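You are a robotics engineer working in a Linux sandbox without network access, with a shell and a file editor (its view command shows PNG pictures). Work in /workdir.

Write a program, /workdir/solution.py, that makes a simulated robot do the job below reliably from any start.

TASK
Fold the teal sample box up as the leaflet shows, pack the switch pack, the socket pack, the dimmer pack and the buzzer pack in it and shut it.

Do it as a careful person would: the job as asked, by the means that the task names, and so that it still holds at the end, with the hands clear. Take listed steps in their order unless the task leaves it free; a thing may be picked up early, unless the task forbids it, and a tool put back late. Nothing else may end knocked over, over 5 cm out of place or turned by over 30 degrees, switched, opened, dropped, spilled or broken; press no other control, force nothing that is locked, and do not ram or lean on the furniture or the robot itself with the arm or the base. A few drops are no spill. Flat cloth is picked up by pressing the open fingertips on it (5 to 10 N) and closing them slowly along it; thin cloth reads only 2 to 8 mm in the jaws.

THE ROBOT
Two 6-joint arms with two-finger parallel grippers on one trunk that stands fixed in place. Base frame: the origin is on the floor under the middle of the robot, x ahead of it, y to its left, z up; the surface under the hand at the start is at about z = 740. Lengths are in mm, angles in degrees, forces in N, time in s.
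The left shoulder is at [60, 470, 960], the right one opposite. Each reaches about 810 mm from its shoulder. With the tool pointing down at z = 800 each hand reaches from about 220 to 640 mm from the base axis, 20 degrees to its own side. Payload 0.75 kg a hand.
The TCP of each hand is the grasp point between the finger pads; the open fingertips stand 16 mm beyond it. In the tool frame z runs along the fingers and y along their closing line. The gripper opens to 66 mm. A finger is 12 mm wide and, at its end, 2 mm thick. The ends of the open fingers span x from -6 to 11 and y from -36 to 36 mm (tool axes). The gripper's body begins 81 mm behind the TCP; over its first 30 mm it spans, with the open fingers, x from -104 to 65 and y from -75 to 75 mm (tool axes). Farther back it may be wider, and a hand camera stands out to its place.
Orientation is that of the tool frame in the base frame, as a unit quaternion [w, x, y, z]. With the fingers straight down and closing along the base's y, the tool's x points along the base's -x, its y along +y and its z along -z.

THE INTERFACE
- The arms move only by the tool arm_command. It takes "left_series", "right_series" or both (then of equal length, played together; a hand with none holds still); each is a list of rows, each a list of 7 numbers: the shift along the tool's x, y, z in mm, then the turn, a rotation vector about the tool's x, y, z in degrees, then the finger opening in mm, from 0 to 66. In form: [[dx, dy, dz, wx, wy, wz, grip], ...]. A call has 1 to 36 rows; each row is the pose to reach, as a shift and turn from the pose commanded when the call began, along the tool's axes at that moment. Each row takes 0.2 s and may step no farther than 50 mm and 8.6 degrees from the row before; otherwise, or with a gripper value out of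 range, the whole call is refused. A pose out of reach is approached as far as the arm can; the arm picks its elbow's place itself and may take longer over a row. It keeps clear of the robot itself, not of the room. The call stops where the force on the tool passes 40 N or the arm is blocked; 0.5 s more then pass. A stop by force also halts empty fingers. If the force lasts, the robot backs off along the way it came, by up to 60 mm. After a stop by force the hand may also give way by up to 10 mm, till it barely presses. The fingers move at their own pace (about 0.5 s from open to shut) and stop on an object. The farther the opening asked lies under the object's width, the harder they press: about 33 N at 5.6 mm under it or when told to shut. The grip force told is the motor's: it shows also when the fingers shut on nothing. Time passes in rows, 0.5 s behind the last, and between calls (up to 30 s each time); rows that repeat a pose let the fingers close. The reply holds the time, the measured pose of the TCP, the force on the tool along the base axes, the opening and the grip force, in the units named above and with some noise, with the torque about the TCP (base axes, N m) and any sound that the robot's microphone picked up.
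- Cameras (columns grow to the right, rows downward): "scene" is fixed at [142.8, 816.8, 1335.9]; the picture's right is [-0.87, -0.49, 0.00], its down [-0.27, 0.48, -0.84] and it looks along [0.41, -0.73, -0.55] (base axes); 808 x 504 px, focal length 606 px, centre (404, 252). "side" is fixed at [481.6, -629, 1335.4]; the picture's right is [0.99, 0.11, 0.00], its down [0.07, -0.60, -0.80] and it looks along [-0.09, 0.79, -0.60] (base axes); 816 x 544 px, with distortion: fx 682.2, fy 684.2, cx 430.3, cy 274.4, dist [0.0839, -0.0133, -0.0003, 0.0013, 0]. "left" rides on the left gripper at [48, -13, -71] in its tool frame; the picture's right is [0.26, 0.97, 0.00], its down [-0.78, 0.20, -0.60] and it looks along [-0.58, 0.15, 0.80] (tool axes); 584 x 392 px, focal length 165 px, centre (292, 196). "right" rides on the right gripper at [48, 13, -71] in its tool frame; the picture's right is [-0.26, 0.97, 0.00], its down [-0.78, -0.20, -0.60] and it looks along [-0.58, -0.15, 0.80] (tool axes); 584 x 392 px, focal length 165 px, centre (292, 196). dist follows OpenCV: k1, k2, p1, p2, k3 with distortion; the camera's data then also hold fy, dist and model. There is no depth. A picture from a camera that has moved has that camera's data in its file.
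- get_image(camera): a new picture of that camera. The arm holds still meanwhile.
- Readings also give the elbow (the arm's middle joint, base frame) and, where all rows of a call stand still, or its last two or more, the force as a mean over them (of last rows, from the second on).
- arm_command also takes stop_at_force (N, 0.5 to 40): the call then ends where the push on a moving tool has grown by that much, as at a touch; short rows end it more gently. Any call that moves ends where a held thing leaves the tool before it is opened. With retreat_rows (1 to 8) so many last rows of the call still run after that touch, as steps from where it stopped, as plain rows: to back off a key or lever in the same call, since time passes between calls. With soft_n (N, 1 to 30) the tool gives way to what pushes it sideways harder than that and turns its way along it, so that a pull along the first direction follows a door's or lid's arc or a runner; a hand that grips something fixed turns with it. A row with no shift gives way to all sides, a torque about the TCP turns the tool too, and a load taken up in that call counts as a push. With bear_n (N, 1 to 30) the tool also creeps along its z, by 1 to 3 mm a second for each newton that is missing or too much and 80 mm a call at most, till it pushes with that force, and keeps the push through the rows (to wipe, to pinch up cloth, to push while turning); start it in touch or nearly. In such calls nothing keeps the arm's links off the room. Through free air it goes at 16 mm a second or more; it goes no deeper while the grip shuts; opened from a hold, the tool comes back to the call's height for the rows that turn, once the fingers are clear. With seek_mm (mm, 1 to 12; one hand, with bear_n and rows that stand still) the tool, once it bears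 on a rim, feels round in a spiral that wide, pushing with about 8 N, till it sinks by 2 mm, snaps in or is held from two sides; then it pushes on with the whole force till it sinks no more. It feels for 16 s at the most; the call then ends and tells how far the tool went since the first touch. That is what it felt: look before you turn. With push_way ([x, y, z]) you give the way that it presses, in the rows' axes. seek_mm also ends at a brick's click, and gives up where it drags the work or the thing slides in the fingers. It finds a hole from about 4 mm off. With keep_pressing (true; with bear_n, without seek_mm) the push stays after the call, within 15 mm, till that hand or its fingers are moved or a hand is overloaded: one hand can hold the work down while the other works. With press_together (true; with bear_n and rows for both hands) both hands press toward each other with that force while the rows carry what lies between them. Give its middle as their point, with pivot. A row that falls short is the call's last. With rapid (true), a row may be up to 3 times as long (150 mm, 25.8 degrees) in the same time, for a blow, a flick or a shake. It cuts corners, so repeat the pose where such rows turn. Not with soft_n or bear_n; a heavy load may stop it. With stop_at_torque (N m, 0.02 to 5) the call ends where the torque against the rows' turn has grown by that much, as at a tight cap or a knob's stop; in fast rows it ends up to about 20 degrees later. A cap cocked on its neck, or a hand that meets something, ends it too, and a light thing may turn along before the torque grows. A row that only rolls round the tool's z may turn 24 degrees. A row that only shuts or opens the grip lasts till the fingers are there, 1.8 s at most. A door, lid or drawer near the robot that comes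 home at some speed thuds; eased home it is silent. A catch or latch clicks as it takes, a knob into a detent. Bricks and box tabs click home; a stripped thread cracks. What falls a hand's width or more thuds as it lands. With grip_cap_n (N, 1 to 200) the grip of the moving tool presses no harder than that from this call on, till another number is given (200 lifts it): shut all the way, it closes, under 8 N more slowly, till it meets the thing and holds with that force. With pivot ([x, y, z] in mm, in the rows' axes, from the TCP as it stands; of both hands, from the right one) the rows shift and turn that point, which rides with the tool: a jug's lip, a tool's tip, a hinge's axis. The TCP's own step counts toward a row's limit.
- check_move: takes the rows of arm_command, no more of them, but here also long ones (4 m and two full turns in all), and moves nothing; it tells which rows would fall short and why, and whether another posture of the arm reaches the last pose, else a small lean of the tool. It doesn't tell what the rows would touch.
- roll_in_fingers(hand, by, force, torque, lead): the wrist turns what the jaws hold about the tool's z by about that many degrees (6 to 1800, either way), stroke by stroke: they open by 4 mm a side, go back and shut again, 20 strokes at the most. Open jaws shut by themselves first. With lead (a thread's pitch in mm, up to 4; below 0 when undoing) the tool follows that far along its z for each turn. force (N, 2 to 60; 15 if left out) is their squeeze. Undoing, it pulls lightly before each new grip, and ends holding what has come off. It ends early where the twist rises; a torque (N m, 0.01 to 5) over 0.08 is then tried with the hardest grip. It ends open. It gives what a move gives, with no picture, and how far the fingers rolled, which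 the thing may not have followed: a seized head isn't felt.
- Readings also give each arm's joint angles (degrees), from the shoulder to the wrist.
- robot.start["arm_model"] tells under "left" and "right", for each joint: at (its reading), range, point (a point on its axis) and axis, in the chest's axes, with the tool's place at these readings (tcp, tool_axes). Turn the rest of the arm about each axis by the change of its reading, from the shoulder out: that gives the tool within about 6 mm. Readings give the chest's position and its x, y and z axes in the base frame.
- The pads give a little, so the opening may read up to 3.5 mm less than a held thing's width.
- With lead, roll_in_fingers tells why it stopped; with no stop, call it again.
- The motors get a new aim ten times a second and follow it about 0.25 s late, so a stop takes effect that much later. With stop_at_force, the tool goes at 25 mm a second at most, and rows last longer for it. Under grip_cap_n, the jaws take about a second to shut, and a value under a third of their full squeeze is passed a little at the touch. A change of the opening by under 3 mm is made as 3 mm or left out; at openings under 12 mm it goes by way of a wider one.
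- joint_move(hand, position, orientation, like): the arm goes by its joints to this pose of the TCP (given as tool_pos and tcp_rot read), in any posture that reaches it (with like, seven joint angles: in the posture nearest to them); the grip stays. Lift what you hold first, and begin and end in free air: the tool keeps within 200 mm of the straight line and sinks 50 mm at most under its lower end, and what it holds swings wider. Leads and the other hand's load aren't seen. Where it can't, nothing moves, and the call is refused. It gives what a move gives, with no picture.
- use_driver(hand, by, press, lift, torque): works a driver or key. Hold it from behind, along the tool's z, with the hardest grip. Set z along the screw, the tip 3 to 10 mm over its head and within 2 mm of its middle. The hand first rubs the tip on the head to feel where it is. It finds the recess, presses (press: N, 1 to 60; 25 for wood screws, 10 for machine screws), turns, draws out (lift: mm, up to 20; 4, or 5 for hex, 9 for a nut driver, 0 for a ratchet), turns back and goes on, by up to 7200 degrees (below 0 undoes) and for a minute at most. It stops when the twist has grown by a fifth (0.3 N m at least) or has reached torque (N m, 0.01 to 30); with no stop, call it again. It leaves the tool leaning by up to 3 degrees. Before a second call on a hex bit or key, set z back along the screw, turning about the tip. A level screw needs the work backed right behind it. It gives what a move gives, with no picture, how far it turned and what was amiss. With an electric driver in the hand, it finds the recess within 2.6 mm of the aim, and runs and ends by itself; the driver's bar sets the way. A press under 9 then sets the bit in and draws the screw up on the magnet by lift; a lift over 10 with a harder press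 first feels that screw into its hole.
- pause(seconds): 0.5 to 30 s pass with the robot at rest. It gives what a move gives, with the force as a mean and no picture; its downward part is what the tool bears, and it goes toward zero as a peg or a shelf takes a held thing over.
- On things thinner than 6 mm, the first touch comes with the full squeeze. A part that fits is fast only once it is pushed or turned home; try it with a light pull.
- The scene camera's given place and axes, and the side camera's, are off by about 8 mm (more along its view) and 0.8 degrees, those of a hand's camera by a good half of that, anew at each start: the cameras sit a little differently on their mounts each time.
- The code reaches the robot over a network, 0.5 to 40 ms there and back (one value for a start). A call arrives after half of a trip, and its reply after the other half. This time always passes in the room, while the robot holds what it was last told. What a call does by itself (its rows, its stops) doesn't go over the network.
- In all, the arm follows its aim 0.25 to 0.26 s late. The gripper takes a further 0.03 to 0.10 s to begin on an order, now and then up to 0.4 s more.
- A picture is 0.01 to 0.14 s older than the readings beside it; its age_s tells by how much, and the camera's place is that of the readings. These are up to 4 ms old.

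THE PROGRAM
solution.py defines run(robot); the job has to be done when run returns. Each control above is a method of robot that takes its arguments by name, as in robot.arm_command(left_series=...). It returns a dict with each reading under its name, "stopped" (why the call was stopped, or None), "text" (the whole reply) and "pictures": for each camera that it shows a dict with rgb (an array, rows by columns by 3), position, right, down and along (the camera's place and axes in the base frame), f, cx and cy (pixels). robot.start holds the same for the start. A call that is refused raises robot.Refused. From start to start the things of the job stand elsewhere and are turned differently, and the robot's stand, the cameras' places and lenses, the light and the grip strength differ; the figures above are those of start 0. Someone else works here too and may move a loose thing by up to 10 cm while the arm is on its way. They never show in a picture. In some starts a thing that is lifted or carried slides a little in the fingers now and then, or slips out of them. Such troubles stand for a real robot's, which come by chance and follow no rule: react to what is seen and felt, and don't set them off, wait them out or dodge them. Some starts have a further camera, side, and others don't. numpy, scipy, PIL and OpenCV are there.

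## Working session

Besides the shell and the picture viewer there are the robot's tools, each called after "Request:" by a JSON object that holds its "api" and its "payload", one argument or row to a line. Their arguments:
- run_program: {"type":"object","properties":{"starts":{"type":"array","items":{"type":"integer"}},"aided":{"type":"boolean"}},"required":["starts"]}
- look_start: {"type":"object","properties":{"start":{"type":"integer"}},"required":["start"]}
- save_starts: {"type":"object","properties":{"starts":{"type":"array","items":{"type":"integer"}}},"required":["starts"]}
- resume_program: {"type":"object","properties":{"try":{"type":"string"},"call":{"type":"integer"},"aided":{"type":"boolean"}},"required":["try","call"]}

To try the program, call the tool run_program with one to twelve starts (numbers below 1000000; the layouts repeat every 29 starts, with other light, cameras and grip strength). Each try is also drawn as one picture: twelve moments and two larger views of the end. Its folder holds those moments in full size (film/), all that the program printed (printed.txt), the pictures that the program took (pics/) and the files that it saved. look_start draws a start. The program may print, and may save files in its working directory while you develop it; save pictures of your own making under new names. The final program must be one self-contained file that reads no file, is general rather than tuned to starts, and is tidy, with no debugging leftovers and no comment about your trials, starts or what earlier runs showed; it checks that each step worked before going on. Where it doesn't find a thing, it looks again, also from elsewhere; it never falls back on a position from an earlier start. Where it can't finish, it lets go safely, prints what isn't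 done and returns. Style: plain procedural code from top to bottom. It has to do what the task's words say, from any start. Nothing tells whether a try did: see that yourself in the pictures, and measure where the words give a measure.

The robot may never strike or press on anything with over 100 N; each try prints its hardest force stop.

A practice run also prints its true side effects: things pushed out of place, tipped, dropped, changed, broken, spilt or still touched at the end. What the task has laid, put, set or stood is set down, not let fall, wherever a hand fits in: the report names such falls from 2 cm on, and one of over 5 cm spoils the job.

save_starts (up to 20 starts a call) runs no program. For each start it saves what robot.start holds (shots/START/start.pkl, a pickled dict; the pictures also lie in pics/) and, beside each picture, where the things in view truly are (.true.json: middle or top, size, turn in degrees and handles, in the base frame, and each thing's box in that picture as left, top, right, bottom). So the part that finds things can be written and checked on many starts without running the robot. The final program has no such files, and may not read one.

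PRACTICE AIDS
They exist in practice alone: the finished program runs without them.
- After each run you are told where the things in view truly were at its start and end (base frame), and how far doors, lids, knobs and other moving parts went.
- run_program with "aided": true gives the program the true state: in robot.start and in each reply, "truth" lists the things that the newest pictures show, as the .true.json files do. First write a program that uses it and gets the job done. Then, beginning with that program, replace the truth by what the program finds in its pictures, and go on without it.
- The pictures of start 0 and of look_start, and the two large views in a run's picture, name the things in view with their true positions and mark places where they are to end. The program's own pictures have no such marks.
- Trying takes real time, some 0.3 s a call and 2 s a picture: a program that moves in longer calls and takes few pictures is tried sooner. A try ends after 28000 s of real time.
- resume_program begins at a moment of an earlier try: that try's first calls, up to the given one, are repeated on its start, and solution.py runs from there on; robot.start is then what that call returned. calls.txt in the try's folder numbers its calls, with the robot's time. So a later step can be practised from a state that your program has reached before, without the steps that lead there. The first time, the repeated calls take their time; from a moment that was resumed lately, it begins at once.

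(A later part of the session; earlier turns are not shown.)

```bash
cd /workdir/src; cat h_main.py; sed -n 330,705p g_skill.py
```

```text
# ---------------------------------------------------------------- the job

WORK = [*SIDES, *EARS, "inner wall", "roll", "tip up", *LID_PARTS, "tip down", "press", "pack", "lid"]
STEPS = [("find the things", look_round, ()), ("fold the sides up", fold_sides, ()),
         *((f"turn the {name} in", fold_ear, (name,)) for name in EARS),
         ("roll the front wall over", roll_front, ()), ("fold the back wall up", fold_back_wall, ()),
         ("fold the lid's wings and flap", fold_lid_parts, ()),
         *((f"put the {name} in", pack_in, (name,)) for name in PACK_COLOURS), ("shut the lid", shut_lid, ())]


def hands_clear():
    """Set down what a hand carries, open each hand where it is, lift it and take it out of the way."""
    S["holding"] = None
    for hand in HANDS:
        if len(S[hand]["cargo"]):
            go(hand, [shifted(wanted(hand), (TABLE + 12 - tip_of(wanted(hand))[2]) * EZ)], stop_at_force=15)
            S[hand]["cargo"] = np.zeros((0, 3))
        p, R, opening = measured(hand)
        if tip_of((p, R, opening))[2] < TABLE + 100:
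            wide = 56 if 0.8 < opening < 25 else min(opening + 12, 66)
            go(hand, [(p + height * EZ, R, wide) for height in (1, 1, 1, 1, 1, 80)])
    for hand in HANDS:
        rest(hand)


def start_afresh():
    """After a mishap: take the hands away, and look anew for the box and for packs that have been lost."""
    hands_clear()
    S["plan"] = None
    see_box(min(HANDS, key=lambda hand: norm(SHOULDER[hand][:2] - S["box"][:2])))
    for name in PACK_COLOURS:
        if name not in S["packs"] and name not in S["packed"]:
            look_for_pack(name)


def run(robot):
    S["robot"] = robot
    todo, mishaps = list(STEPS), []
    while todo and len(mishaps) < 3:
        try:
            if mishaps:
                start_afresh()
            while todo:
                _, action, arguments = todo[0]
                action(*arguments)
                todo.pop(0)
        except (GiveUp, robot.Refused) as reason:
            mishaps.append(reason)
            print(f"Trouble: {reason}.")
            if todo[0][1] is look_round:
                break
    if todo:
        print("Not done: " + "; ".join(step[0] for step in todo) + ".")
    try:
        hands_clear()
    except (GiveUp, robot.Refused) as reason:
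        print(f"The hands stay above the table: {reason}.")
                S["shunned"].add(helper)
            go(hand, [on_box(ear_pose(name, way, a)) for a in np.linspace(ear_angle(name, hand, way), angle, 12)],
               touching=True)
        go(hand, [on_box(ear_pose(name, way, angle, *row)) for row in ((12, 0), (20, 0), (22, 45), (36, 70))])
        S["angles"][name] = angle * 0.95 if S["plan"] else (start + angle) / 2
        see_box(hand, {name: 8}, [{}] + [{side: guess} for guess in (62, 80) if angle == start])
    raise GiveUp(f"the {name} does not stay in")


def ear_angle(name, hand, way):
    """How far the hand that pinches an ear has turned it."""
    angles = np.arange(0, 175, 2)
    return angles[np.argmin([norm(log_rot(on_box(ear_pose(name, way, a))[1] @ measured(hand)[1].T)) for a in angles])]


def lift_front(hand, way):
    """Get the outer fingertip under the root of the inner wall, and crease the front wall by lifting that."""
    inward, poses = rot(2, S["box"][2]) @ EY, [on_box(lift_pose(way, *point)) for point in LIFT]
    go(hand, [shifted(poses[0], 55 * EZ), poses[0]], grip_cap_n=30)
    settle(hand, 1.2)
    go(hand, poses[1:2], touching=True)
    go(hand, poses[1:2], push=4 * inward, hold=1)
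    go(hand, poses[2:5], push=5 * inward + 1.5 * EZ, step=5)
    go(hand, poses[5:], push=2 * inward, step=10, hold=1)
    go(hand, [on_box(lift_pose(way, *point)) for point in ((-88, 41), (-105, 37), (-128, 34), (-132, 90))], step=10)


def roll_over(hand, way):
    """Stand the front wall up, and take the inner wall over the ears and down inside. The push it takes, or None."""
    go(hand, [on_box(roll_pose(way, *row)) for row in STAND_UP[:2]], grip_cap_n=30)
    settle(hand, 1.5)
    go(hand, [on_box(roll_pose(way, *row)) for row in STAND_UP[2:]], touching=True, step=12)
    for attempt in range(3):
        down = [on_box(shifted(roll_pose(way, *row), -2 * attempt * EY)) for row in ROLL_DOWN]
        push = bear(hand, down, 11 + 3 * attempt)
        if push is not None:
            return push
        go(hand, [shifted(down[0], 8 * EZ)], touching=True)
    return None


def squeeze_shut(hand, way, push):
    """Squeeze the inner wall to the front wall till its tabs stand over their slots. Whether they do."""
    for height in (28, 23, 18):
        go(hand, [on_box(front_pose(way, -65.5, height, 0))], push=push - 2 * EZ, hold=9, grip_cap_n=200)
        if width(hand) < 9.8:
            return width(hand) > 5
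        go(hand, [on_box(front_pose(way, -63.5, height - 5, 0, width(hand) + 4))], push=push - 3 * EZ, hold=2)
    return False


def press_top(hand, top, forces):
    """Press on the top of the rolled wall. False if the fingertips go down beside it."""
    go(hand, [top], step=4, touching=True)
    for force in forces:
        if tip_of(measured(hand))[2] < TABLE + 45 or not go(hand, [top], push=-force * EZ, hold=1):
            break
    return tip_of(measured(hand))[2] > TABLE + 45


def seat_way(hand, way):
    """The other hand's best way to press on the wall that this hand holds; at best one that the robot allows."""
    other, ways = OTHER[hand], []

    def allowed(helper, push):
        path = free_path(other, on_box(seat_pose(helper, 30)))[0]
        return is_allowed(other, [*path, on_box(seat_pose(helper, -5))], push)

    while len(ways) < 20 and (found := best_way("seat", S["box"], (), -3, (hand, way), ways)):
        ways.append(found[4])
        if allowed(found[4], -14 * EZ):
            return found[4]
    if not ways:
        raise GiveUp("the second hand has no room at the front wall")
    return next((helper for helper in ways if allowed(helper, None)), ways[0])


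def seat_tabs(hand, way):
    """While one hand holds the rolled wall together, the other presses on its top till the tabs click home."""
    go(hand, [measured(hand)[:2] + (0,)], push=-11 * EZ, grip_cap_n=15)
    let_up()
    S["holding"] = hand, way
    S["angles"].update(ROLLED, **{"wall top": 60, "inner wall": 120})
    other, helper = OTHER[hand], seat_way(hand, way)
    travel(other, on_box(seat_pose(helper, 30)))
    for aside in (0, -4, 4, -8, 8):
        aside += unplaced(tip_of(measured(hand)), S["box"])[1] + 66
        above, top = (on_box(seat_pose(helper, height, aside)) for height in (8, -3))
        go(other, [above])
        settle(other, 1.2)
        on_top = press_top(other, top, (7, 14, 21))
        if on_top:
            held = measured(hand)[:2]
            for force in (10, 6):
                go(hand, [held + (0,)], hold=3, touching=True, grip_cap_n=force)
            go(hand, [held + (opening,) for opening in (12, 12, 12, 16, 16)], touching=True)
            go(other, [top], push=-20 * EZ, hold=2)
        go(other, [shifted(above, 3 * EZ)])
        if on_top or S["clicks"]:
            break
    go(other, [shifted(above, 30 * EZ), shifted(above, 30 * EZ - 50 * above[1][:, 2])])
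    if free_path(other, REST[other])[1] > -8:
        rest(other)


def roll_front():
    """Stand the front wall up, roll the inner wall over the ears and seat its tabs."""
    for _ in range(10):
        if S["clicks"] and S["angles"]["front wall"] > 80:
            S["angles"].update(ROLLED)
            S.update(locked=tuple(ROLLED), pinches=3)
            S["shunned"].update(way for way in choices(EARS[0])[1][0] if way[0][1] < 100)
            return
        if S["angles"]["front wall"] < 8:
            fold_panel("inner wall")
        hand, way, helper = plan_for("roll")
        make_way(hand, press_pose(helper))
        if not hold_down(OTHER[hand], helper, lambda height: press_pose(helper, height), 16):
            continue
        if not come_to(hand, lift_pose(way, -168, 85)):
            continue
        if S["angles"]["front wall"] < 25:
            lift_front(hand, way)
            see_box(hand, {"front wall": 8}, [{"front wall": angle} for angle in (0, 28, 44)])
            continue
        S["clicks"] = 0
        push = roll_over(hand, way)
        if push is not None and squeeze_shut(hand, way, push):
            try:
                seat_tabs(hand, way)
            except GiveUp:
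                S["plan"] = None
                S["shunned"].add(("roll", hand, way))
            S["holding"] = None
        p, R, _ = measured(hand)
        go(hand, [(p, R, S[hand]["opening"])], touching=True)
        go(hand, [(p + height * EZ, R, 56) for height in (0, 0, 0, 0, 0, 40, 75)])
        if S["clicks"]:
            S["angles"].update(ROLLED)
        see_box(hand, guesses=[ROLLED] + [{**dict.fromkeys(SIDES, 81), **dict(zip(FRONT, angles))} for angles in (
            (52, 32, 70), (50, 10, 58), (15, 5, 65)) if not S["clicks"]])
    raise GiveUp("the front wall's tabs do not click home")


def press_tabs(hand, way, aside=0):
    """Press the front wall's tabs home with one hand. Whether it bore on the wall's top."""
    rest(OTHER[hand])
    if not come_to(hand, seat_pose(way, 40)):
        return False
    go(hand, [on_box(seat_pose(way, 8, aside))])
    settle(hand, 1.2)
    pressed = press_top(hand, on_box(seat_pose(way, -3, aside)), (7, 14, 20, 25))
    go(hand, [on_box(seat_pose(way, height, aside)) for height in (10, 50)])
    S["pinches"] *= not pressed
    return pressed


def mind_tabs():
    """Each pinch on the front wall eases its tabs: after a few, press them home if a hand can where the box is."""
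    way = S["locked"] and S["pinches"] >= 3 and S["angles"]["floor"] < 5 and best_way("press", S["box"], S["packs"])
    if way:
        press_tabs(*way[2:4])


def press_tabs_home():
    """Press the front wall's tabs home, or roll the wall again if it has opened."""
    for aside in (0, 0, -4, 4):
        hand, way, _ = plan_for("press")
        if press_tabs(hand, way, aside):
            return
    S["locked"] = ()
    see_box(hand, guesses=[{}, SPRUNG])
    if S["angles"]["front wall"] < 80:
        roll_front()


def tip_tray(step, angles):
    """Take the tray by its front wall, and tip it about the back wall's crease through these angles."""
    for _ in range(4):
        mind_tabs()
        hand, way, _ = plan_for(step)
        if not come_to(hand, tip_up_pose(way, S["angles"]["floor"], 34, 70)):
            continue
        start = S["angles"]["floor"]
        S["pinches"] += 1
        go(hand, [on_box(tip_up_pose(way, start, 34, 50))])
        held = pinch(hand, tip_up_pose(way, start, 34), 11, 200)
        if held:
            for end in angles:
                arc = np.linspace(start, end, int(abs(end - start) / 4) + 2)[1:]
                go(hand, [on_box(shifted(tip_up_pose(way, a), -3 * EZ * (end > start))) for a in arc], touching=True)
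                start = end
        go(hand, [on_box(tip_up_pose(way, start, 34, height)) for height in (0, 0, 0, 45, 75)])
        back = max(S["angles"]["back wall"], 33 * held)
        see_box(hand, guesses=[{"floor": 0, "back wall": back - less} for less in (0, 10 * held)] + [
            {"floor": a, "back wall": a} for a in (26, 34, 42) if start > 0])
        if held:
            return
    raise GiveUp("the tray cannot be tipped")


def fold_back_wall():
    """Crease the back wall by tipping the tray up, and leave the tray tipped so that the lid lies on the table."""
    see_box(min(HANDS, key=at_rest), dict.fromkeys(EARS[2:], 8))
    for name in EARS[2:]:
        if S["angles"][name] < 81:
            fold_ear(name)
    make_room(["tip up", *LID_PARTS, "tip down"], 5)
    tip_tray("tip up", (96, 38 if roomy_steps(LID_PARTS, S["box"], ENOUGH)[0] else 0))
    if S["angles"]["back wall"] < 20:
        raise GiveUp("the back wall does not stay up")


def lay_lid(name):
    """Have the tray tipped so that the lid lies on the table, at a spot where a hand reaches this part of the lid."""
    for _ in range(3):
        if not roomy_steps([name], S["box"], ENOUGH)[0]:
            if S["angles"]["floor"] > 5:
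                tip_tray("tip down", (0,))
            make_room(["tip down", *LID_PARTS[LID_PARTS.index(name):]], 2)
        if is_raised(name):
            tip_tray("tip down", (42,))
        if not is_raised(name):
            break
        fold_back_wall()


def fold_lid_parts():
    """Fold the wings and the flap, and set the tray down again."""
    for name in LID_PARTS:
        lay_lid(name)
        fold_panel(name)
    if S["angles"]["floor"] > 5:
        tip_tray("tip down", (0,))
    press_tabs_home()


# ---------------------------------------------------------------- packing and shutting

def next_move(name):
    """The (hand, grip, goal) that takes a pack into the box, or else to a spot from where that can be done."""
    places = free_places()
    if not len(places):
        raise GiveUp(f"the box has no room left for the {name}")
    reach = {hand: grip_scores(hand, BOX_GRIPS, places, name) > 0 for hand in HANDS}
    move = not is_tipped(name) and best_carry(name, places, BOX_GRIPS, 4 * sum(reach[hand].any(1) for hand in HANDS))
    if move:
        return move
    spots = free_spots(name)
    onward = np.max([np.where(reach[hand].any(0), grip_scores(hand, BOX_GRIPS, spots, name), -99).max(1)
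                     for hand in HANDS], 0)
    grips = grips_for(name)
    good = (onward > 14) | (grips is not TABLE_GRIPS) | is_inside(S["packs"][name])
    return best_carry(name, spots[good], grips, -onward[good].clip(0))


def open_the_way(name):
    """Give a hand room to take a pack, and slide the box to where that hand reaches into it."""
    for hand in HANDS:
        if pick_scores(hand, grips_for(name), name).max() > 0:
            make_room(["pack by the " + hand])
            return
    spot = S["packs"][name]
    near = [other for other in S["packs"] if other != name and norm((S["packs"][other] - spot)[:2]) < 130]
    if not (near and put_aside(near[0], placed(grid((-60, 60), (-60, 60), [15]), spot))) and not is_inside(spot):
        move = drag_move(name)
        if move:
            drag(name, *move)


def pack_in(name):
    """Put a pack in the box, and see that it lies flat in its place. One that has fallen is taken up again."""
    if not S["packed"]:
        make_room(["pack", "lid"], 2)
    for attempt in range(12):
        move = next_move(name)
        done = move and carry(name, *move)
        spot, (size, floor) = S["packs"][name], stance_of(name)
        in_place = done and size is PACK and norm((spot - move[2])[:2]) < 9
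        if is_inside(spot) and floor + size[2] < 46 and (in_place or not move or attempt > 6):
            S["packed"][name] = on_floor(S["packs"].pop(name))
            return
        if not move:
            open_the_way(name)
    raise GiveUp(f"the {name} cannot be brought into the box")


def swing_start():
    """The angles of the back wall and the lid, and the place on the lid, at which its swing begins."""
    back, lid = S["angles"]["back wall"] - 9, np.clip(S["angles"]["lid"] - 5, 0, 45)
    return back, lid, 110 if lid < 15 else max(22, (42 - 50 * sin(back)) / sin(back + lid))


def get_behind_lid(hand, way, helper):
    """Set the other hand before the box, so that it cannot slide, and this one behind the lid."""
    behind = shifted(lid_pose(way, *swing_start()), [0, 40, 0])
    make_way(hand, guide_pose(helper, -75, 35))
    if not come_to(OTHER[hand], guide_pose(helper, -85, 110)):
        return False
    go(OTHER[hand], [on_box(guide_pose(helper, y, z)) for y, z in ((-85, 110), (-82, 35), (-75, 35))])
    S["holding"] = OTHER[hand], helper
    if not come_to(hand, shifted(behind, 95 * EZ)):
        return False
    go(hand, [on_box(behind)])
    return True


def swing_lid(hand, way):
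    """Stand the back wall up and swing the lid over. Whether the rear finger gets down behind the back wall."""
    back, lid, along = swing_start()
    rising = [(angle, lid, along) for angle in np.linspace(back, 90, 12)]
    go(hand, [on_box(lid_pose(way, *row)) for row in (*rising, *np.linspace(rising[-1], (90, 55, 58), 11))],
       touching=True)
    go(hand, [on_box(corner_pose(way, 36, 6))], hold=1, touching=True)
    S["holding"] = None
    return tip_of(measured(hand), way[0])[2] < TABLE + 49


def tuck_flap(hand, way, helper):
    """Bring the lid down from its back corner, while the other hand guides the flap in behind the front wall."""
    other = OTHER[hand]
    go(other, [on_box(guide_pose(helper, *point)) for point in ((-90, 45), (-120, 85), (-115, 125))])
    go(hand, [on_box(corner_pose(way, 37))], touching=True)
    go(other, [on_box(guide_pose(helper, -96, 115))])
    settle(other, 2)
    go(other, [on_box(guide_pose(helper, -48, 82))], step=10, touching=True)
    for tilt, point in ((33, (-50, 73)), (30, (-52, 66)), (27, (-54, 63))):
        go(other, [on_box(guide_pose(helper, *point))], touching=True)
        go(hand, [on_box(corner_pose(way, tilt))], touching=True)
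    go(other, [on_box(guide_pose(helper, *point)) for point in ((-100, 75), (-130, 110))])
    go(hand, [on_box(corner_pose(way, 13))], hold=2, touching=True)
    press_lid(hand, way, 14, 66)


def press_lid(hand, way, y, opening):
    """Press the lid home with the front fingertip, and come off it gently."""
    go(hand, [on_box(lid_hand(way, y, 52.5, 4, opening, -1))], push=-1.5 * EZ, hold=2, step=5)
    go(hand, [on_box(lid_hand(way, y + 2, z, 4, opening, -1)) for z in (53, 54.5, 56, 58, 61, 65, 70, 80)
              for _ in range(2)], touching=True)


def is_shut(hand, way):
    """Look at the lid from behind, where the least gap shows."""
    travel(hand, on_box(shifted(corner_pose(way, 37), [0, 90, 60])))
    known, locked = S["angles"], S["locked"]
    S.update(angles={**known, **SHUT}, locked=[name for name in NAMES if name != "lid"])
    fit = track_box(look(hand), S["box"], {"lid": 6})
    S.update(angles=known, locked=locked)
    return fit is not None and fit["share"] > 0.58 and fit["angles"]["lid"] > 85


def shut_lid():
    """Shut the lid, and press it down again till it is seen to stay."""
    for _ in range(7):
        hand, way, helper = plan_for("lid")
        y = next((y for y in (-30, -15, 0) if stroke_room(
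            hand, stacked(lid_hand(way, y, z, 4, 0, -1) for z in (53, 120)), S["box"], ()) > ROOMY), 14)
        if S["angles"]["back wall"] + S["angles"]["lid"] >= 160:
            if not come_to(hand, lid_hand(way, y, 120, 4, 0, -1)):
                continue
        elif not get_behind_lid(hand, way, helper):
            continue
        elif swing_lid(hand, way):
            tuck_flap(hand, way, helper)
            S["angles"].update(SHUT)
        else:
            go(hand, [shifted(wanted(hand), rot(2, S["box"][2]) @ [0, 60, up]) for up in (60, 180)])
        if S["angles"]["back wall"] + S["angles"]["lid"] >= 160:
            go(hand, [on_box(lid_hand(way, y, 85, 4, 0, -1))], hold=2)
            settle(hand, 1.5)
            press_lid(hand, way, y, 0)
            if is_shut(hand, way):
                return
        see_box(hand, {"lid": 6}, [SHUT] + [{"back wall": back, "lid": lid, "flap": flap} for back, lid, flap in (
            (87, 72, 98), (72, 55, 60), (52, 52, 60), (33, 10, 60), (14, 60, 60))], higher=110)
    raise GiveUp("the lid does not stay shut")
```

```bash
cd /workdir/src; grep -n "LIFT\|def lift_pose\|corner_pose\|def choices" *.py | grep -v exp_; sed -n '/^def lift_pose/,/^def roll_pose/p' e_plan.py; sed -n '/^def choices/,/^def stroke_balls/p' e_plan.py; cat /tmp/lift.py; cat exp_lift.py
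```

```text
c_model.py:175:def lift_pose(way, y, z):
c_model.py:182:LIFT = [(-168, 5), (-130, 4.5), (-128.5, 10), (-127, 18), (-122, 27), (-113, 34), (-100, 39), (-87, 41), (-76, 41)]
c_model.py:224:def corner_pose(way, tilt, behind=0):
e_plan.py:87:def choices(step):
e_plan.py:102:        working = strokes(STRADDLES, lambda way: [lift_pose(way, *point) for point in LIFT[::4]] + [
e_plan.py:126:            corner_pose(way, 37), corner_pose(way, 10), lid_hand(way, -20, 53, 0, 66, -1),
g_skill.py:347:    inward, poses = rot(2, S["box"][2]) @ EY, [on_box(lift_pose(way, *point)) for point in LIFT]
g_skill.py:643:    go(hand, [on_box(corner_pose(way, 36, 6))], hold=1, touching=True)
g_skill.py:652:    go(hand, [on_box(corner_pose(way, 37))], touching=True)
g_skill.py:658:        go(hand, [on_box(corner_pose(way, tilt))], touching=True)
g_skill.py:660:    go(hand, [on_box(corner_pose(way, 13))], hold=2, touching=True)
g_skill.py:673:    travel(hand, on_box(shifted(corner_pose(way, 37), [0, 90, 60])))
def choices(step):
    """For a step: the working hand's strokes, the helping hand's, and the gaps between the two hands."""
    rolls, helping, together = (1, -1), None, slice(None)
    if step in LENGTH:
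        first, deep = 63 - LENGTH[step], LENGTH[step] + 4 if step != "inner wall" else 30
        along = (0, 25, -25, 45, -45) if step in SIDES else (0, 30, -30) if step == "flap" else (0,)
        working = strokes(itertools.product(rolls, along), lambda way: [
            lever_pose(step, way, inset, height, tilt, opening) for inset, height, tilt, opening in (
                (first, 75, 0, 66), (first, 4, -2, 66), (first, 4, 20, 62), (first, 4, 41, 56),
                (deep, 4, 30, 35))], lambda way: abs(way[1]) / 10)
    elif step in EARS:
        working = strokes(itertools.product(rolls, (0, 12, 22)), lambda way: [ear_pose(step, way, 0, 36, 60)] + [
            ear_pose(step, way, angle) for angle in range(0, 171, 34)], lambda way: way[1] / 3)
        helping = presses([(x, y, CARD) for x in (-55, 0, 55) for y in (-158, 0, 160)], range(0, 360, 30), (20, 38))
    elif step == "roll":
        working = strokes(STRADDLES, lambda way: [lift_pose(way, *point) for point in LIFT[::4]] + [
            roll_pose(way, *row) for row in STAND_UP[1::3] + ROLL_DOWN[1::3]],
            lambda way: abs(way[2]) / 3 + abs(way[1]) / 15)
        helping = presses([(x, y, CARD) for x in (-25, 0, 25) for y in (5, 15, 28)], range(30, 151, 15), (17, 25, 33),
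                          ([55, 67, 28], [31, 2, 28]), ([0, -45, 50], [82, 28, 35]))
    elif step == "seat":
        working = strokes(STRADDLES, lambda way: [front_pose(way, -65.5, height, 0, 10) for height in (28, 14)])
        helping = strokes([(roll, x * s, sway * s, lean) for roll, x, sway, lean, s in itertools.product(
            rolls, (25, 60), (0, 14, 28, 40), (0, 12, 24), (1, -1))], lambda way: [
            seat_pose(way, 0), seat_pose(way, 40)], lambda way: abs(way[2]) / 8 + way[3] / 4)
    elif step == "press":
        working = strokes(itertools.product(rolls, (0, 45, -45), (0, 14, -14), (0, 12)), lambda way: [
            seat_pose(way, 0), seat_pose(way, 50)], lambda way: abs(way[1]) / 30 + abs(way[2]) / 8 + way[3] / 4)
    elif step in ("tip up", "tip down"):
        working = strokes(itertools.product(rolls, (0, 30, -30), (0, 15, -15)), lambda way: [
            tip_up_pose(way, 40, 34, 60), tip_up_pose(way, 0, 34, 60), tip_up_pose(way, 0, 34)] + [
            tip_up_pose(way, angle) for angle in range(0, 97 if step == "tip up" else 49, 16)],
            lambda way: abs(way[2]) / 3 + abs(way[1]) / 15)
    elif step.startswith("pack"):
        working = strokes(BOX_GRIPS, lambda way: [shifted(pack_pose(way, height), place) for place in PACK_PLACES
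                                                  for height in (70, CARD)], lambda way: abs(way[1]) / 3)
    else:
        working = strokes(itertools.product(rolls, (0, 30, -30)), lambda way: [
            lid_pose(way, 22, 0, 110), lid_pose(way, 60, 0, 110), lid_pose(way, 90, 0, 110), lid_pose(way, 90, 30, 80),
            corner_pose(way, 37), corner_pose(way, 10), lid_hand(way, -20, 53, 0, 66, -1),
            *(shifted(lid_pose(way, 22, 0, 110), [0, 40, z]) for z in (0, 95))], lambda way: abs(way[1]) / 15)
        helping = strokes(itertools.product(rolls, (-90, -105, -75, -120, -60)), lambda way: [
            guide_pose(way, *point) for point in ((-75, 35), (-110, 115), (-52, 80), (-55, 58))],
            lambda way: abs(way[1] + 90) / 6)
        together = slice(0, 5)
    if helping is None:
        return working, None, None, None
    gaps = [[ball_gap(a[together], b) for b in hand_balls(*helping[1])] for a in hand_balls(*working[1])]
    return working, helping, np.array(gaps), together


@functools.cache
def last_strokes(name):
    """For each way to lever a panel: the pose in which its last stroke ends."""
    end, goal, _ = LEVERED[name]
    inset, rows = lever_stroke(name, goal - 4, end)
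    return stacked(stacked([lever_pose(name, way, inset, 4, *rows[-1][1:])]) for way in choices(name)[0][0])


def over_table(poses, spot):
    """By how much each stroke's first pose, which presses on the card, keeps the fingertips off the table's edge."""
    return unplaced(placed(poses[0][:, 0] + poses[1][:, 0] @ TIP, spot), S["edge"])[:, 0] - 12


def best_way(step, spot, packs, least=ENOUGH, only=None, barred=()):
    """(score, room, hand, its way, the other hand's way) for a step with the box at spot, or None."""
    working, helping, gaps, together = choices(step)
    found = []
    for hand in HANDS if only is None else only[:1]:
        space = stroke_room(hand, working[1], spot, packs)[:, None]
        if only:
            space = np.where([[way == only[1]] for way in working[0]], space, -99)
        if step in LEVERED:
            space = np.minimum(space, stroke_room(hand, last_strokes(step), spot, packs).clip(ENOUGH)[:, None])
        if step == "press":
            space = np.minimum(space, over_table(working[1], spot)[:, None])
        if space.max() < least or step == "pack by the " + OTHER[hand]:
            continue
        cost = (working[2] + [50 * ((step, hand, way) in S["shunned"]) for way in working[0]])[:, None]
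        if helping:
            space = np.minimum(np.minimum(space, gaps + 6), stroke_room(OTHER[hand], helping[1], spot, packs))
            space = np.minimum(space, over_table(helping[1], spot) + 999 * (step == "lid"))
            space = np.where([way in barred for way in helping[0]], -99, space)
            cost = cost + helping[2] - 0.4 * np.minimum(gaps - 25, 0) * (step in EARS) + np.array([
                50 * (way in S["shunned"]) - 5 * (S["holding"] == (OTHER[hand], way)) for way in helping[0]])
        score = np.where(space >= least, np.minimum(space, 20) - cost, -np.inf)
        for _ in range(14):
            i, j = np.unravel_index(score.argmax(), score.shape)
            if score[i, j] == -np.inf:
                break
            arms = helping and [(h, *placed_pose([x[k] for x in poses], spot))
                                for h, poses, k in ((hand, working[1], i), (OTHER[hand], helping[1], j))]
            if helping and any(ball_gap(balls(*arms[0])[together], balls(*arms[1])) + 6 < least
                               for balls in (arm_balls, balls_as_read)):
                score[i, j] = -np.inf
            elif step == "roll" and not best_way("seat", spot, packs, least, (hand, working[0][i])):
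                score[i] = -np.inf
            else:
                found.append((score[i, j], space[i, j], hand, working[0][i], helping[0][j] if helping else None))
                break
    return max(found, key=lambda f: f[0], default=None)


def between(a, b):
    count = int(max(norm((b - a)[:2]) / 20, abs(b[2] - a[2]) / 6)) + 1
    return np.linspace(a, b, count + 1)


def box_room(spots):
    """For each spot: how well the box is borne by the table and clear of trunk and leaflet, and of each pack."""
    points = card_points(S["angles"] if S["angles"]["flap"] > 30 else {**S["angles"], "back wall": 0})
    card, upright = placed_at_each(points, spots), points[:, 2] > 12
    floor = placed_at_each(grid((-70, 70), (-60, 60), [0]), spots)
    space = np.min([unplaced(floor, S["edge"])[..., 0].min(1), leaflet_distance(card).min(1) - 8,
                    (card[..., 0] - np.where(upright, CHEST[0] + 10, 110)).min(1)], 0)
    return space, {name: pack_distance(card, name).min(1) for name in S["packs"]}


def leaning(name):
    """How far the middle of a wall stands out over its foot, as a shift in the box frame."""
    return PANELS[name][2] * 27 / np.tan(np.radians(S["angles"][name]))


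def wall_grip(spots, packs=()):
    """The best (hand, way) to slide the box along these spots by a wall, or None."""
    walls = [name for name in SIDES if S["angles"][name] > GRIPPABLE]
    walls = ["front wall"] if S["angles"]["front wall"] > 80 else walls
    found = []
    for hand, way in itertools.product(HANDS, itertools.product(walls, (0, 25, -25), (1, -1), (0, 20, -20))):
        ends = [[placed_pose(wall_pose(way, 36, height), spots[k]) for height in (60, 0)] for k in (0, -1)]
        poses = [*ends[0], *(placed_pose(wall_pose(way), spot) for spot in spots), *ends[1][::-1]]
        space = stroke_room(hand, stacked(poses), None, packs)
        if space >= ENOUGH:
            found.append((min(space, 20) - abs(way[1]) / 10 - abs(way[3]) / 4, hand, way))
    return max(found)[1:] if found else None


def route_to(goal):
    """(packs in the way, legs) for sliding the box to the goal, each leg a list of spots; None if there is no way."""
    here = np.array(S["box"], float)
    least = min(box_room(here[None])[0][0], 0) - 3
    turns = sorted({wrap(goal[2] - here[2]), wrap(goal[2] - here[2]) - 360 * np.sign(wrap(goal[2] - here[2]))}, key=abs)
    found = []
    for turn in turns[:1 + (abs(turns[0]) > 120)]:
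        end = np.r_[goal[:2], here[2] + turn]
        for via in [None, *grid((0, -60, 60), (0, 80, -80), (0, -turn / 2, turn / 2))[1:]]:
            stops = [here, end] if via is None else [here, (here + end) / 2 + via, end]
            legs = [between(a, b) for a, b in zip(stops, stops[1:])]
            space, gaps = box_room(np.concatenate(legs)[1:])
            if space.min() > least:
                struck = [name for name, gap in gaps.items() if gap.min() < 10]
                found.append((len(struck) + 0.4 * len(legs), struck, legs))
                if not struck:
                    break
    for _, struck, legs in sorted(found, key=lambda f: f[0])[:6]:
        if all(wall_grip(leg) for leg in legs) and can_clear(struck, swept_by(legs)):
            return struck, legs
    return None


def swept_by(legs):
    return placed_at_each(card_points(S["angles"])[::2], np.concatenate(legs)[::2]).reshape(-1, 3)


def can_clear(names, avoided):
    """Whether these packs, one after the other, can be taken out of the way of these points."""
    packs, move = dict(S["packs"]), True
    for name in names:
        move = move and aside_move(name, avoided)
        if move:
            S["packs"][name] = move[2]
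    S["packs"] = packs
    return bool(move)


def roomy_steps(steps, spot, least=ROOMY):
    """How many of the steps in a row have this much room with the box at spot, and their mean score."""
    rooms = []
    for step in steps:
        key = (step, least, *np.round(spot))
        if key not in S["rooms"]:
            way = best_way(step, spot, (), least)
            S["rooms"][key] = way and way[0]
        under = {"left wing": [-60, 197, 0], "right wing": [60, 197, 0], "flap": [0, 235, 0], "left side": [-80, 0, 0],
                 "inner wall": [0, -120, 0], "tip up": [0, 200, 0]}.get(step, [0, 0, 0])
        caught = step == "tip up" and placed([[-122, 215, 0], [-80, 262, 0]], spot)[:, 0].min() < CHEST[0] - 3
        if S["rooms"][key] is None or caught or unplaced(placed(under, spot), S["edge"])[0] < 8:
            break
        rooms.append(S["rooms"][key])
    return len(rooms), np.mean(rooms or [0])


def better_spot(steps, needed):
    """The packs to move aside and the legs that take the box to a good place for the next steps, or None."""
    space, gaps = box_room(BOX_SPOTS)
    crowd = sum(np.clip((30 - gap) / 20, 0, 1) for gap in gaps.values())
    cost = 7 * crowd + norm((BOX_SPOTS - S["box"])[:, :2]) / 60 + np.abs(wrap(BOX_SPOTS[:, 2] - S["box"][2])) / 30
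    untried, ranked, best = [i for i in np.argsort(cost) if space[i] > 0], [], (-np.inf, None)
    for _ in range(40):
        while untried and (not ranked or 4 * len(steps) + 20 - cost[untried[0]] > max(ranked)[0]):
            i = untried.pop(0)
            count, score = roomy_steps(steps, BOX_SPOTS[i])
            if count:
                worth = 4 * count + 8 * (count == len(steps)) - 25 * (count < needed) + 0.6 * score
                ranked.append((worth - cost[i], i))
        if not ranked or max(ranked)[0] < best[0] + 1:
            break
        worth, i = ranked.pop(ranked.index(max(ranked)))
        route = route_to(BOX_SPOTS[i])
        if route and worth - 2 * len(route[0]) > best[0]:
            best = worth - 2 * len(route[0]), route
    return best[1]


def stroke_balls(step, hand, way, helper):
import glob,re,collections
R=collections.defaultdict(list)
for f in sorted(glob.glob('/workdir/runs/0[6-9]*/log.txt')):
    L=open(f).read().split('\n');way=None;fw=0;seq=[];box=None
    for i,l in enumerate(L):
        m=re.search(r"plan_for roll \('(\w+)', \(([^)]*)\)",l)
        if m: way=(m[1][0],m[2])
        m=re.search(r' at ([-\d.]+) ([-\d.]+) ([-\d.]+) n',l)
        if m: box=tuple(round(float(x)) for x in m.groups())
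        if '|' in l:
            m=re.search(r'FW=(-?\d+)',l.split('|')[1])
            if m: fw=int(m[1])
        if 'lift_front' in l and not re.search('lift_front|settle',L[i+1]): seq.append((way,fw,box))
    if seq:
        R[seq[0][0]].append((f.split('/')[-2].replace('start',''),[s[1] for s in seq][:5],seq[0][2]))
for w,v in sorted(R.items()):
    print(w,len(v),'first ok',sum(x[1][0]>=25 for x in v),[x for x in v if x[1][0]<25])
def trial(name,hand,way,cap=8,press=10,push=14,hold=2,up=0,squeeze=4,inward=3,dense=4):
    inset, rows = lever_stroke(name, 0, 135)
    out, slid = rot(2, S["box"][2]) @ PANELS[name][2], 0
    def pose(height, tilt, opening, squeeze=0, back=0):
        return on_box(lever_pose(name, way, inset - slid + back, height, tilt, opening, squeeze))
    _, tilt, gap = rows[0];tilt+=up
    span=min(66,gap+5)
    go(hand, [pose(14, tilt, span)], grip_cap_n=cap, step=35)
    go(hand, [pose(7, tilt, span)], hold=1)
    settle(hand)
    go(hand, [pose(5, tilt, span, back=0.5)], push=-4 * EZ)
    go(hand, [pose(4, tilt, span, back=0.5)], push=-press * EZ)
    slid = np.clip((tip_of(measured(hand), way[0]) - tip_of(pose(4, tilt, span), way[0])) @ out, 0, inset / 3)
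    rows = lever_stroke(name, 0, 135, slid)[1]
    gap = rows[0][2]
    go(hand, [pose(4, tilt, gap, squeeze+1)], push=-press * EZ - 2 * out, hold=hold)
    w0=width(hand)-gap;g0=S['reply'][hand+'_gripper_force']
    rows=[r for r in rows[dense-1::dense] if r[0]<=9.5]
    go(hand, [pose(4, *row[1:], squeeze) for row in rows], push=-push * EZ - inward * out)
    a=tangles()[1].get(name,-1);g1=S['reply'][hand+'_gripper_force']
    s=(tip_of(measured(hand), way[0]) - tip_of(pose(4, tilt, span), way[0])) @ out
    go(hand, [pose(4, tilt,gap,squeeze)], push=-8 * EZ)
    go(hand, [pose(8, 0, span),pose(9,0,66)])
    return f"{a:.0f} w{w0:.0f} g{g0:.0f}/{g1:.0f} r{tangles()[1].get(name,-1):.0f}"
VARIANTS={'base':{}, 'c12':dict(cap=12,squeeze=5), 'hold':dict(hold=7),'dn':dict(up=-.8),'up':dict(up=.8),'slow':dict(dense=2),'p14':dict(press=14)}
def experiment():
    look_round()
    n=0
    for name in ('flap','left wing','right wing','left side','right side'):
        w=best_way(name,S['box'],S['packs'],3)
        if not w or n>=2 or not roomy_steps([name],S['box'],3)[0]: continue
        n+=1;hand,way=w[2:4];rest(OTHER[hand])
        for k,v in list(VARIANTS.items())*2:
            travel(hand,on_box(lever_pose(name,way,20,90,0,66)));see_box(hand);S['angles'].update(FLAT)
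            log('TRIAL',SHORT[name],k,trial(name,hand,way,**v))
            go(hand,[on_box(lever_pose(name,way,20,90,0,66))])
```

```bash
cd /workdir/src; cat b_move.py; ls ../runs | tail -20
```

```text
# ---------------------------------------------------------------- moving

GIVE = 0.0573 / np.radians([200, 220, 220, 60, 100, 20])  # degrees that each joint yields to a load


def slack_at(q):
    """From how far to how far friction and the arm's weight leave each joint off its command."""
    shoulder = 0.86 + 1.1 * sin(q[1] + 11) + 0.83 * sin(q[1] + q[2])
    return np.array([[-.14, .1, -.1, -.17, -.27, -.22], [.14, shoulder, .8, .17, .27, .22]])


def joints_at(hand, q, p, R, doubt):
    """Joint angles near q, by about this doubt, that bring the tool to a pose."""
    p0, R0 = forward(hand, q)
    weights = 1 / np.repeat([0.12, 0.06], 3)
    J, miss = jacobian(hand, q) * weights[:, None], np.r_[p - p0, log_rot(R @ R0.T)]
    return q + np.linalg.solve(J.T @ J + np.eye(6) / doubt ** 2, J.T @ (miss * weights))


def joint_reading(reply, hand):
    """The joint angles, made finer with the tool's pose that was read beside them."""
    R = Rotation.from_quat(np.roll(reply[hand + "_tcp_rot"], -1)).as_matrix()
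    return joints_at(hand, np.delete(reply[hand + "_joint angles"], 2), reply[hand + "_tool_pos"], R, 0.035)


def rest_at(hand, q, sagged=True):
    S[hand].update(read=q, at=q, wanted=q, command=q - sagged * slack_at(q).mean(0), load=0, push=None)


def wanted(hand):
    """The pose that the hand was last sent to."""
    return *forward(hand, S[hand]["wanted"] + S[hand]["offset"]), S[hand]["opening"]


def measured(hand):
    return *forward(hand, S[hand]["read"] + S[hand]["offset"]), S["reply"][hand + "_width"]


def tip_of(pose, finger=0):
    return pose[0] + pose[1] @ (TIP + finger * pose[2] / 2 * EY)


def reaches(hand, pose):
    """Whether an arm gets to a pose with enough to spare that it can still push there."""
    q, stretch, _ = inverse(hand, *pose[:2])
    q = q - S[hand]["offset"]
    bend = least_bend(np.array([S[hand]["wanted"], q]))
    return stretch < 603 and np.minimum(q - JOINT_LOW, JOINT_HIGH - q).min() > 1.5 and bend > 3


def in_steps(hand, poses, step, turn):
    p, R, _ = wanted(hand)
    path = []
    for p1, R1, opening in poses:
        swing = log_rot(R.T @ R1)
        count = max(1, int(np.ceil(max(norm(p1 - p) / step, norm(swing) / turn) - 1e-6)))
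        path += [(p + (p1 - p) * k, R @ exp_rot(swing * k), opening) for k in np.arange(1, count + 1) / count]
        p, R = p1, R1
    return path


def rows_for(hand, path, push):
    """The rows that make the soft arm follow a path and push with a force, and the state that they end in."""
    arm = S[hand]
    p0, R0 = forward(hand, arm["command"])
    q, slack = arm["at"], np.clip(arm["at"] - arm["command"] + arm["load"], *slack_at(arm["at"]))
    rows, load = [], np.zeros(6)
    for p, R, opening in path:
        goal = np.clip(inverse(hand, p, R)[0] - arm["offset"], JOINT_LOW, JOINT_HIGH)
        low, high = slack_at(goal)
        slack, q = np.clip(slack - 12 * (goal - q) * (high - low), low, high), goal
        if push is not None:
            load = jacobian(hand, q, TIP)[:3].T @ push * GIVE
            slack = np.clip(slack - 4 * load * (high - low), low, high)
        command = np.clip(q - slack + load, JOINT_LOW + 0.2, JOINT_HIGH - 0.2)
        p, R = forward(hand, command)
        rows.append([*((p - p0) @ R0), *log_rot(R0.T @ R), float(np.clip(opening, 0, 66))])
    return np.array(rows), dict(wanted=q, at=q, command=command, load=load, push=push, opening=rows[-1][6])


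def go(hand, poses, push=None, hold=0, step=22, turn=5.5, touching=False, carrying=False, **options):
    """Move a hand through poses of the base frame. False if it falls short or, when carrying, the load slips."""
    path = in_steps(hand, poses, step, turn)
    path += path[-1:] * hold
    arm, calls = S[hand], 0
    while path and calls < 12:
        rows, end = rows_for(hand, path[:30], push)
        jumps = np.diff(np.vstack([np.zeros(7), rows]), axis=0)
        parts = np.ceil(np.maximum(norm(jumps[:, :3]) / 46, norm(jumps[:, 3:6]) / 8.2) + 1e-9).astype(int)
        if parts.sum() > 36 and len(rows) > 1:
            count = max(1, (parts.cumsum() <= 36).sum())
            (rows, end), jumps, parts = rows_for(hand, path[:count], push), jumps[:count], parts[:count]
        series = [(row - jump * k / n * np.r_[np.ones(6), 0]).tolist()
                  for row, jump, n in zip(rows, jumps, parts) for k in range(n)[::-1]]
        reply = S["reply"] = S["robot"].arm_command(**{hand + "_series": series}, **options)
        S["clicks"] += len(re.findall(r"click", " ".join(re.findall(r"heard:.*", reply["text"]))))
        stop, calls, before = reply["stopped"] or "", calls + 1, arm["read"]
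        for either in HANDS:
            S[either]["read"] = joint_reading(reply, either)
        if not stop and "out of reach" in reply["text"]:
            rest_at(hand, arm["read"])
            arm.update(command=arm["command"] + end["load"], load=end["load"], opening=end["opening"])
            return False
        if stop:
            reset, other, pressing = "measured one" in stop, wanted(OTHER[hand]), S[OTHER[hand]]["push"]
            for either in HANDS if reset else [hand]:
                rest_at(either, S[either]["read"], sagged=not reset)
            row = int(re.search(r"row (\d+)|$", stop)[1] or 1)
            arm["opening"] = series[min(row, len(series)) - 1][6]
            if reset and pressing is not None:
                go(OTHER[hand], [other], push=pressing)
            if carrying or "left the tool" not in stop:
                return False
            path = path[min((parts.cumsum() < row).sum(), len(path) - 1):]
            continue
        arm.update(end)
        if push is None and not touching:
            q, slack, (low, high) = arm["read"], end["wanted"] - end["command"], slack_at(end["wanted"])
            dragged = ((slack <= low + 1e-6) | (slack >= high - 1e-6)) & (np.abs(q - before) > 0.2)
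            miss = q - end["wanted"]
            learnt = end["command"] + 0.7 * miss.clip(-.5, .5) + miss - miss.clip(-1.2, 1.2)
            arm.update(at=q, command=np.where(dragged, learnt, q - np.clip(q - end["command"], low, high)))
        path = path[len(rows):]
    return not path


def is_allowed(hand, poses, push=None):
    """Whether the robot, which keeps its arms apart by itself, lets a hand go through poses and push in the last."""
    path = in_steps(hand, poses, 46, 8)
    rows = rows_for(hand, path, None)[0][::-1 - len(path) // 30][::-1]
    rows = np.r_[rows, rows_for(hand, path[-1:], push)[0]]
    return "would meet" not in S["robot"].check_move(**{hand + "_series": rows.tolist()})["text"]


def settle(hand, within=0.8):
    """Repeat the last pose till the fingertips are there."""
    for _ in range(3):
        if norm(tip_of(measured(hand)) - tip_of(wanted(hand))) < within:
            break
        go(hand, [wanted(hand)])


def bear(hand, poses, most):
    """Take the fingertips down through poses against a load of at most so much. Gives the load; None if they stick."""
    push = -2 * EZ
    for pose in poses:
        for _ in range(5):
            go(hand, [pose], push=push, step=6)
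            miss, J = tip_of(wanted(hand)) - tip_of(measured(hand)), jacobian(hand, S[hand]["read"], TIP)[:3]
            push = np.clip(push + 0.7 * np.linalg.solve(J * GIVE @ J.T, miss), [-5, -5, -most], [5, 5, 0])
            if miss[2] > -4.5:
                break
        else:
            return None
    return push


def width(hand):
    return S["reply"][hand + "_width"]


081_start17
081_start20
081_start23
081_start24
081_start25
081_start26
081_start28
081_start3
082_start1134
082_start1139
082_start1140
082_start1144
082_start1154
082_start1156
082_start1157
082_start1159
082_start1186
082_start1188
082_start1215
082_start1217
```

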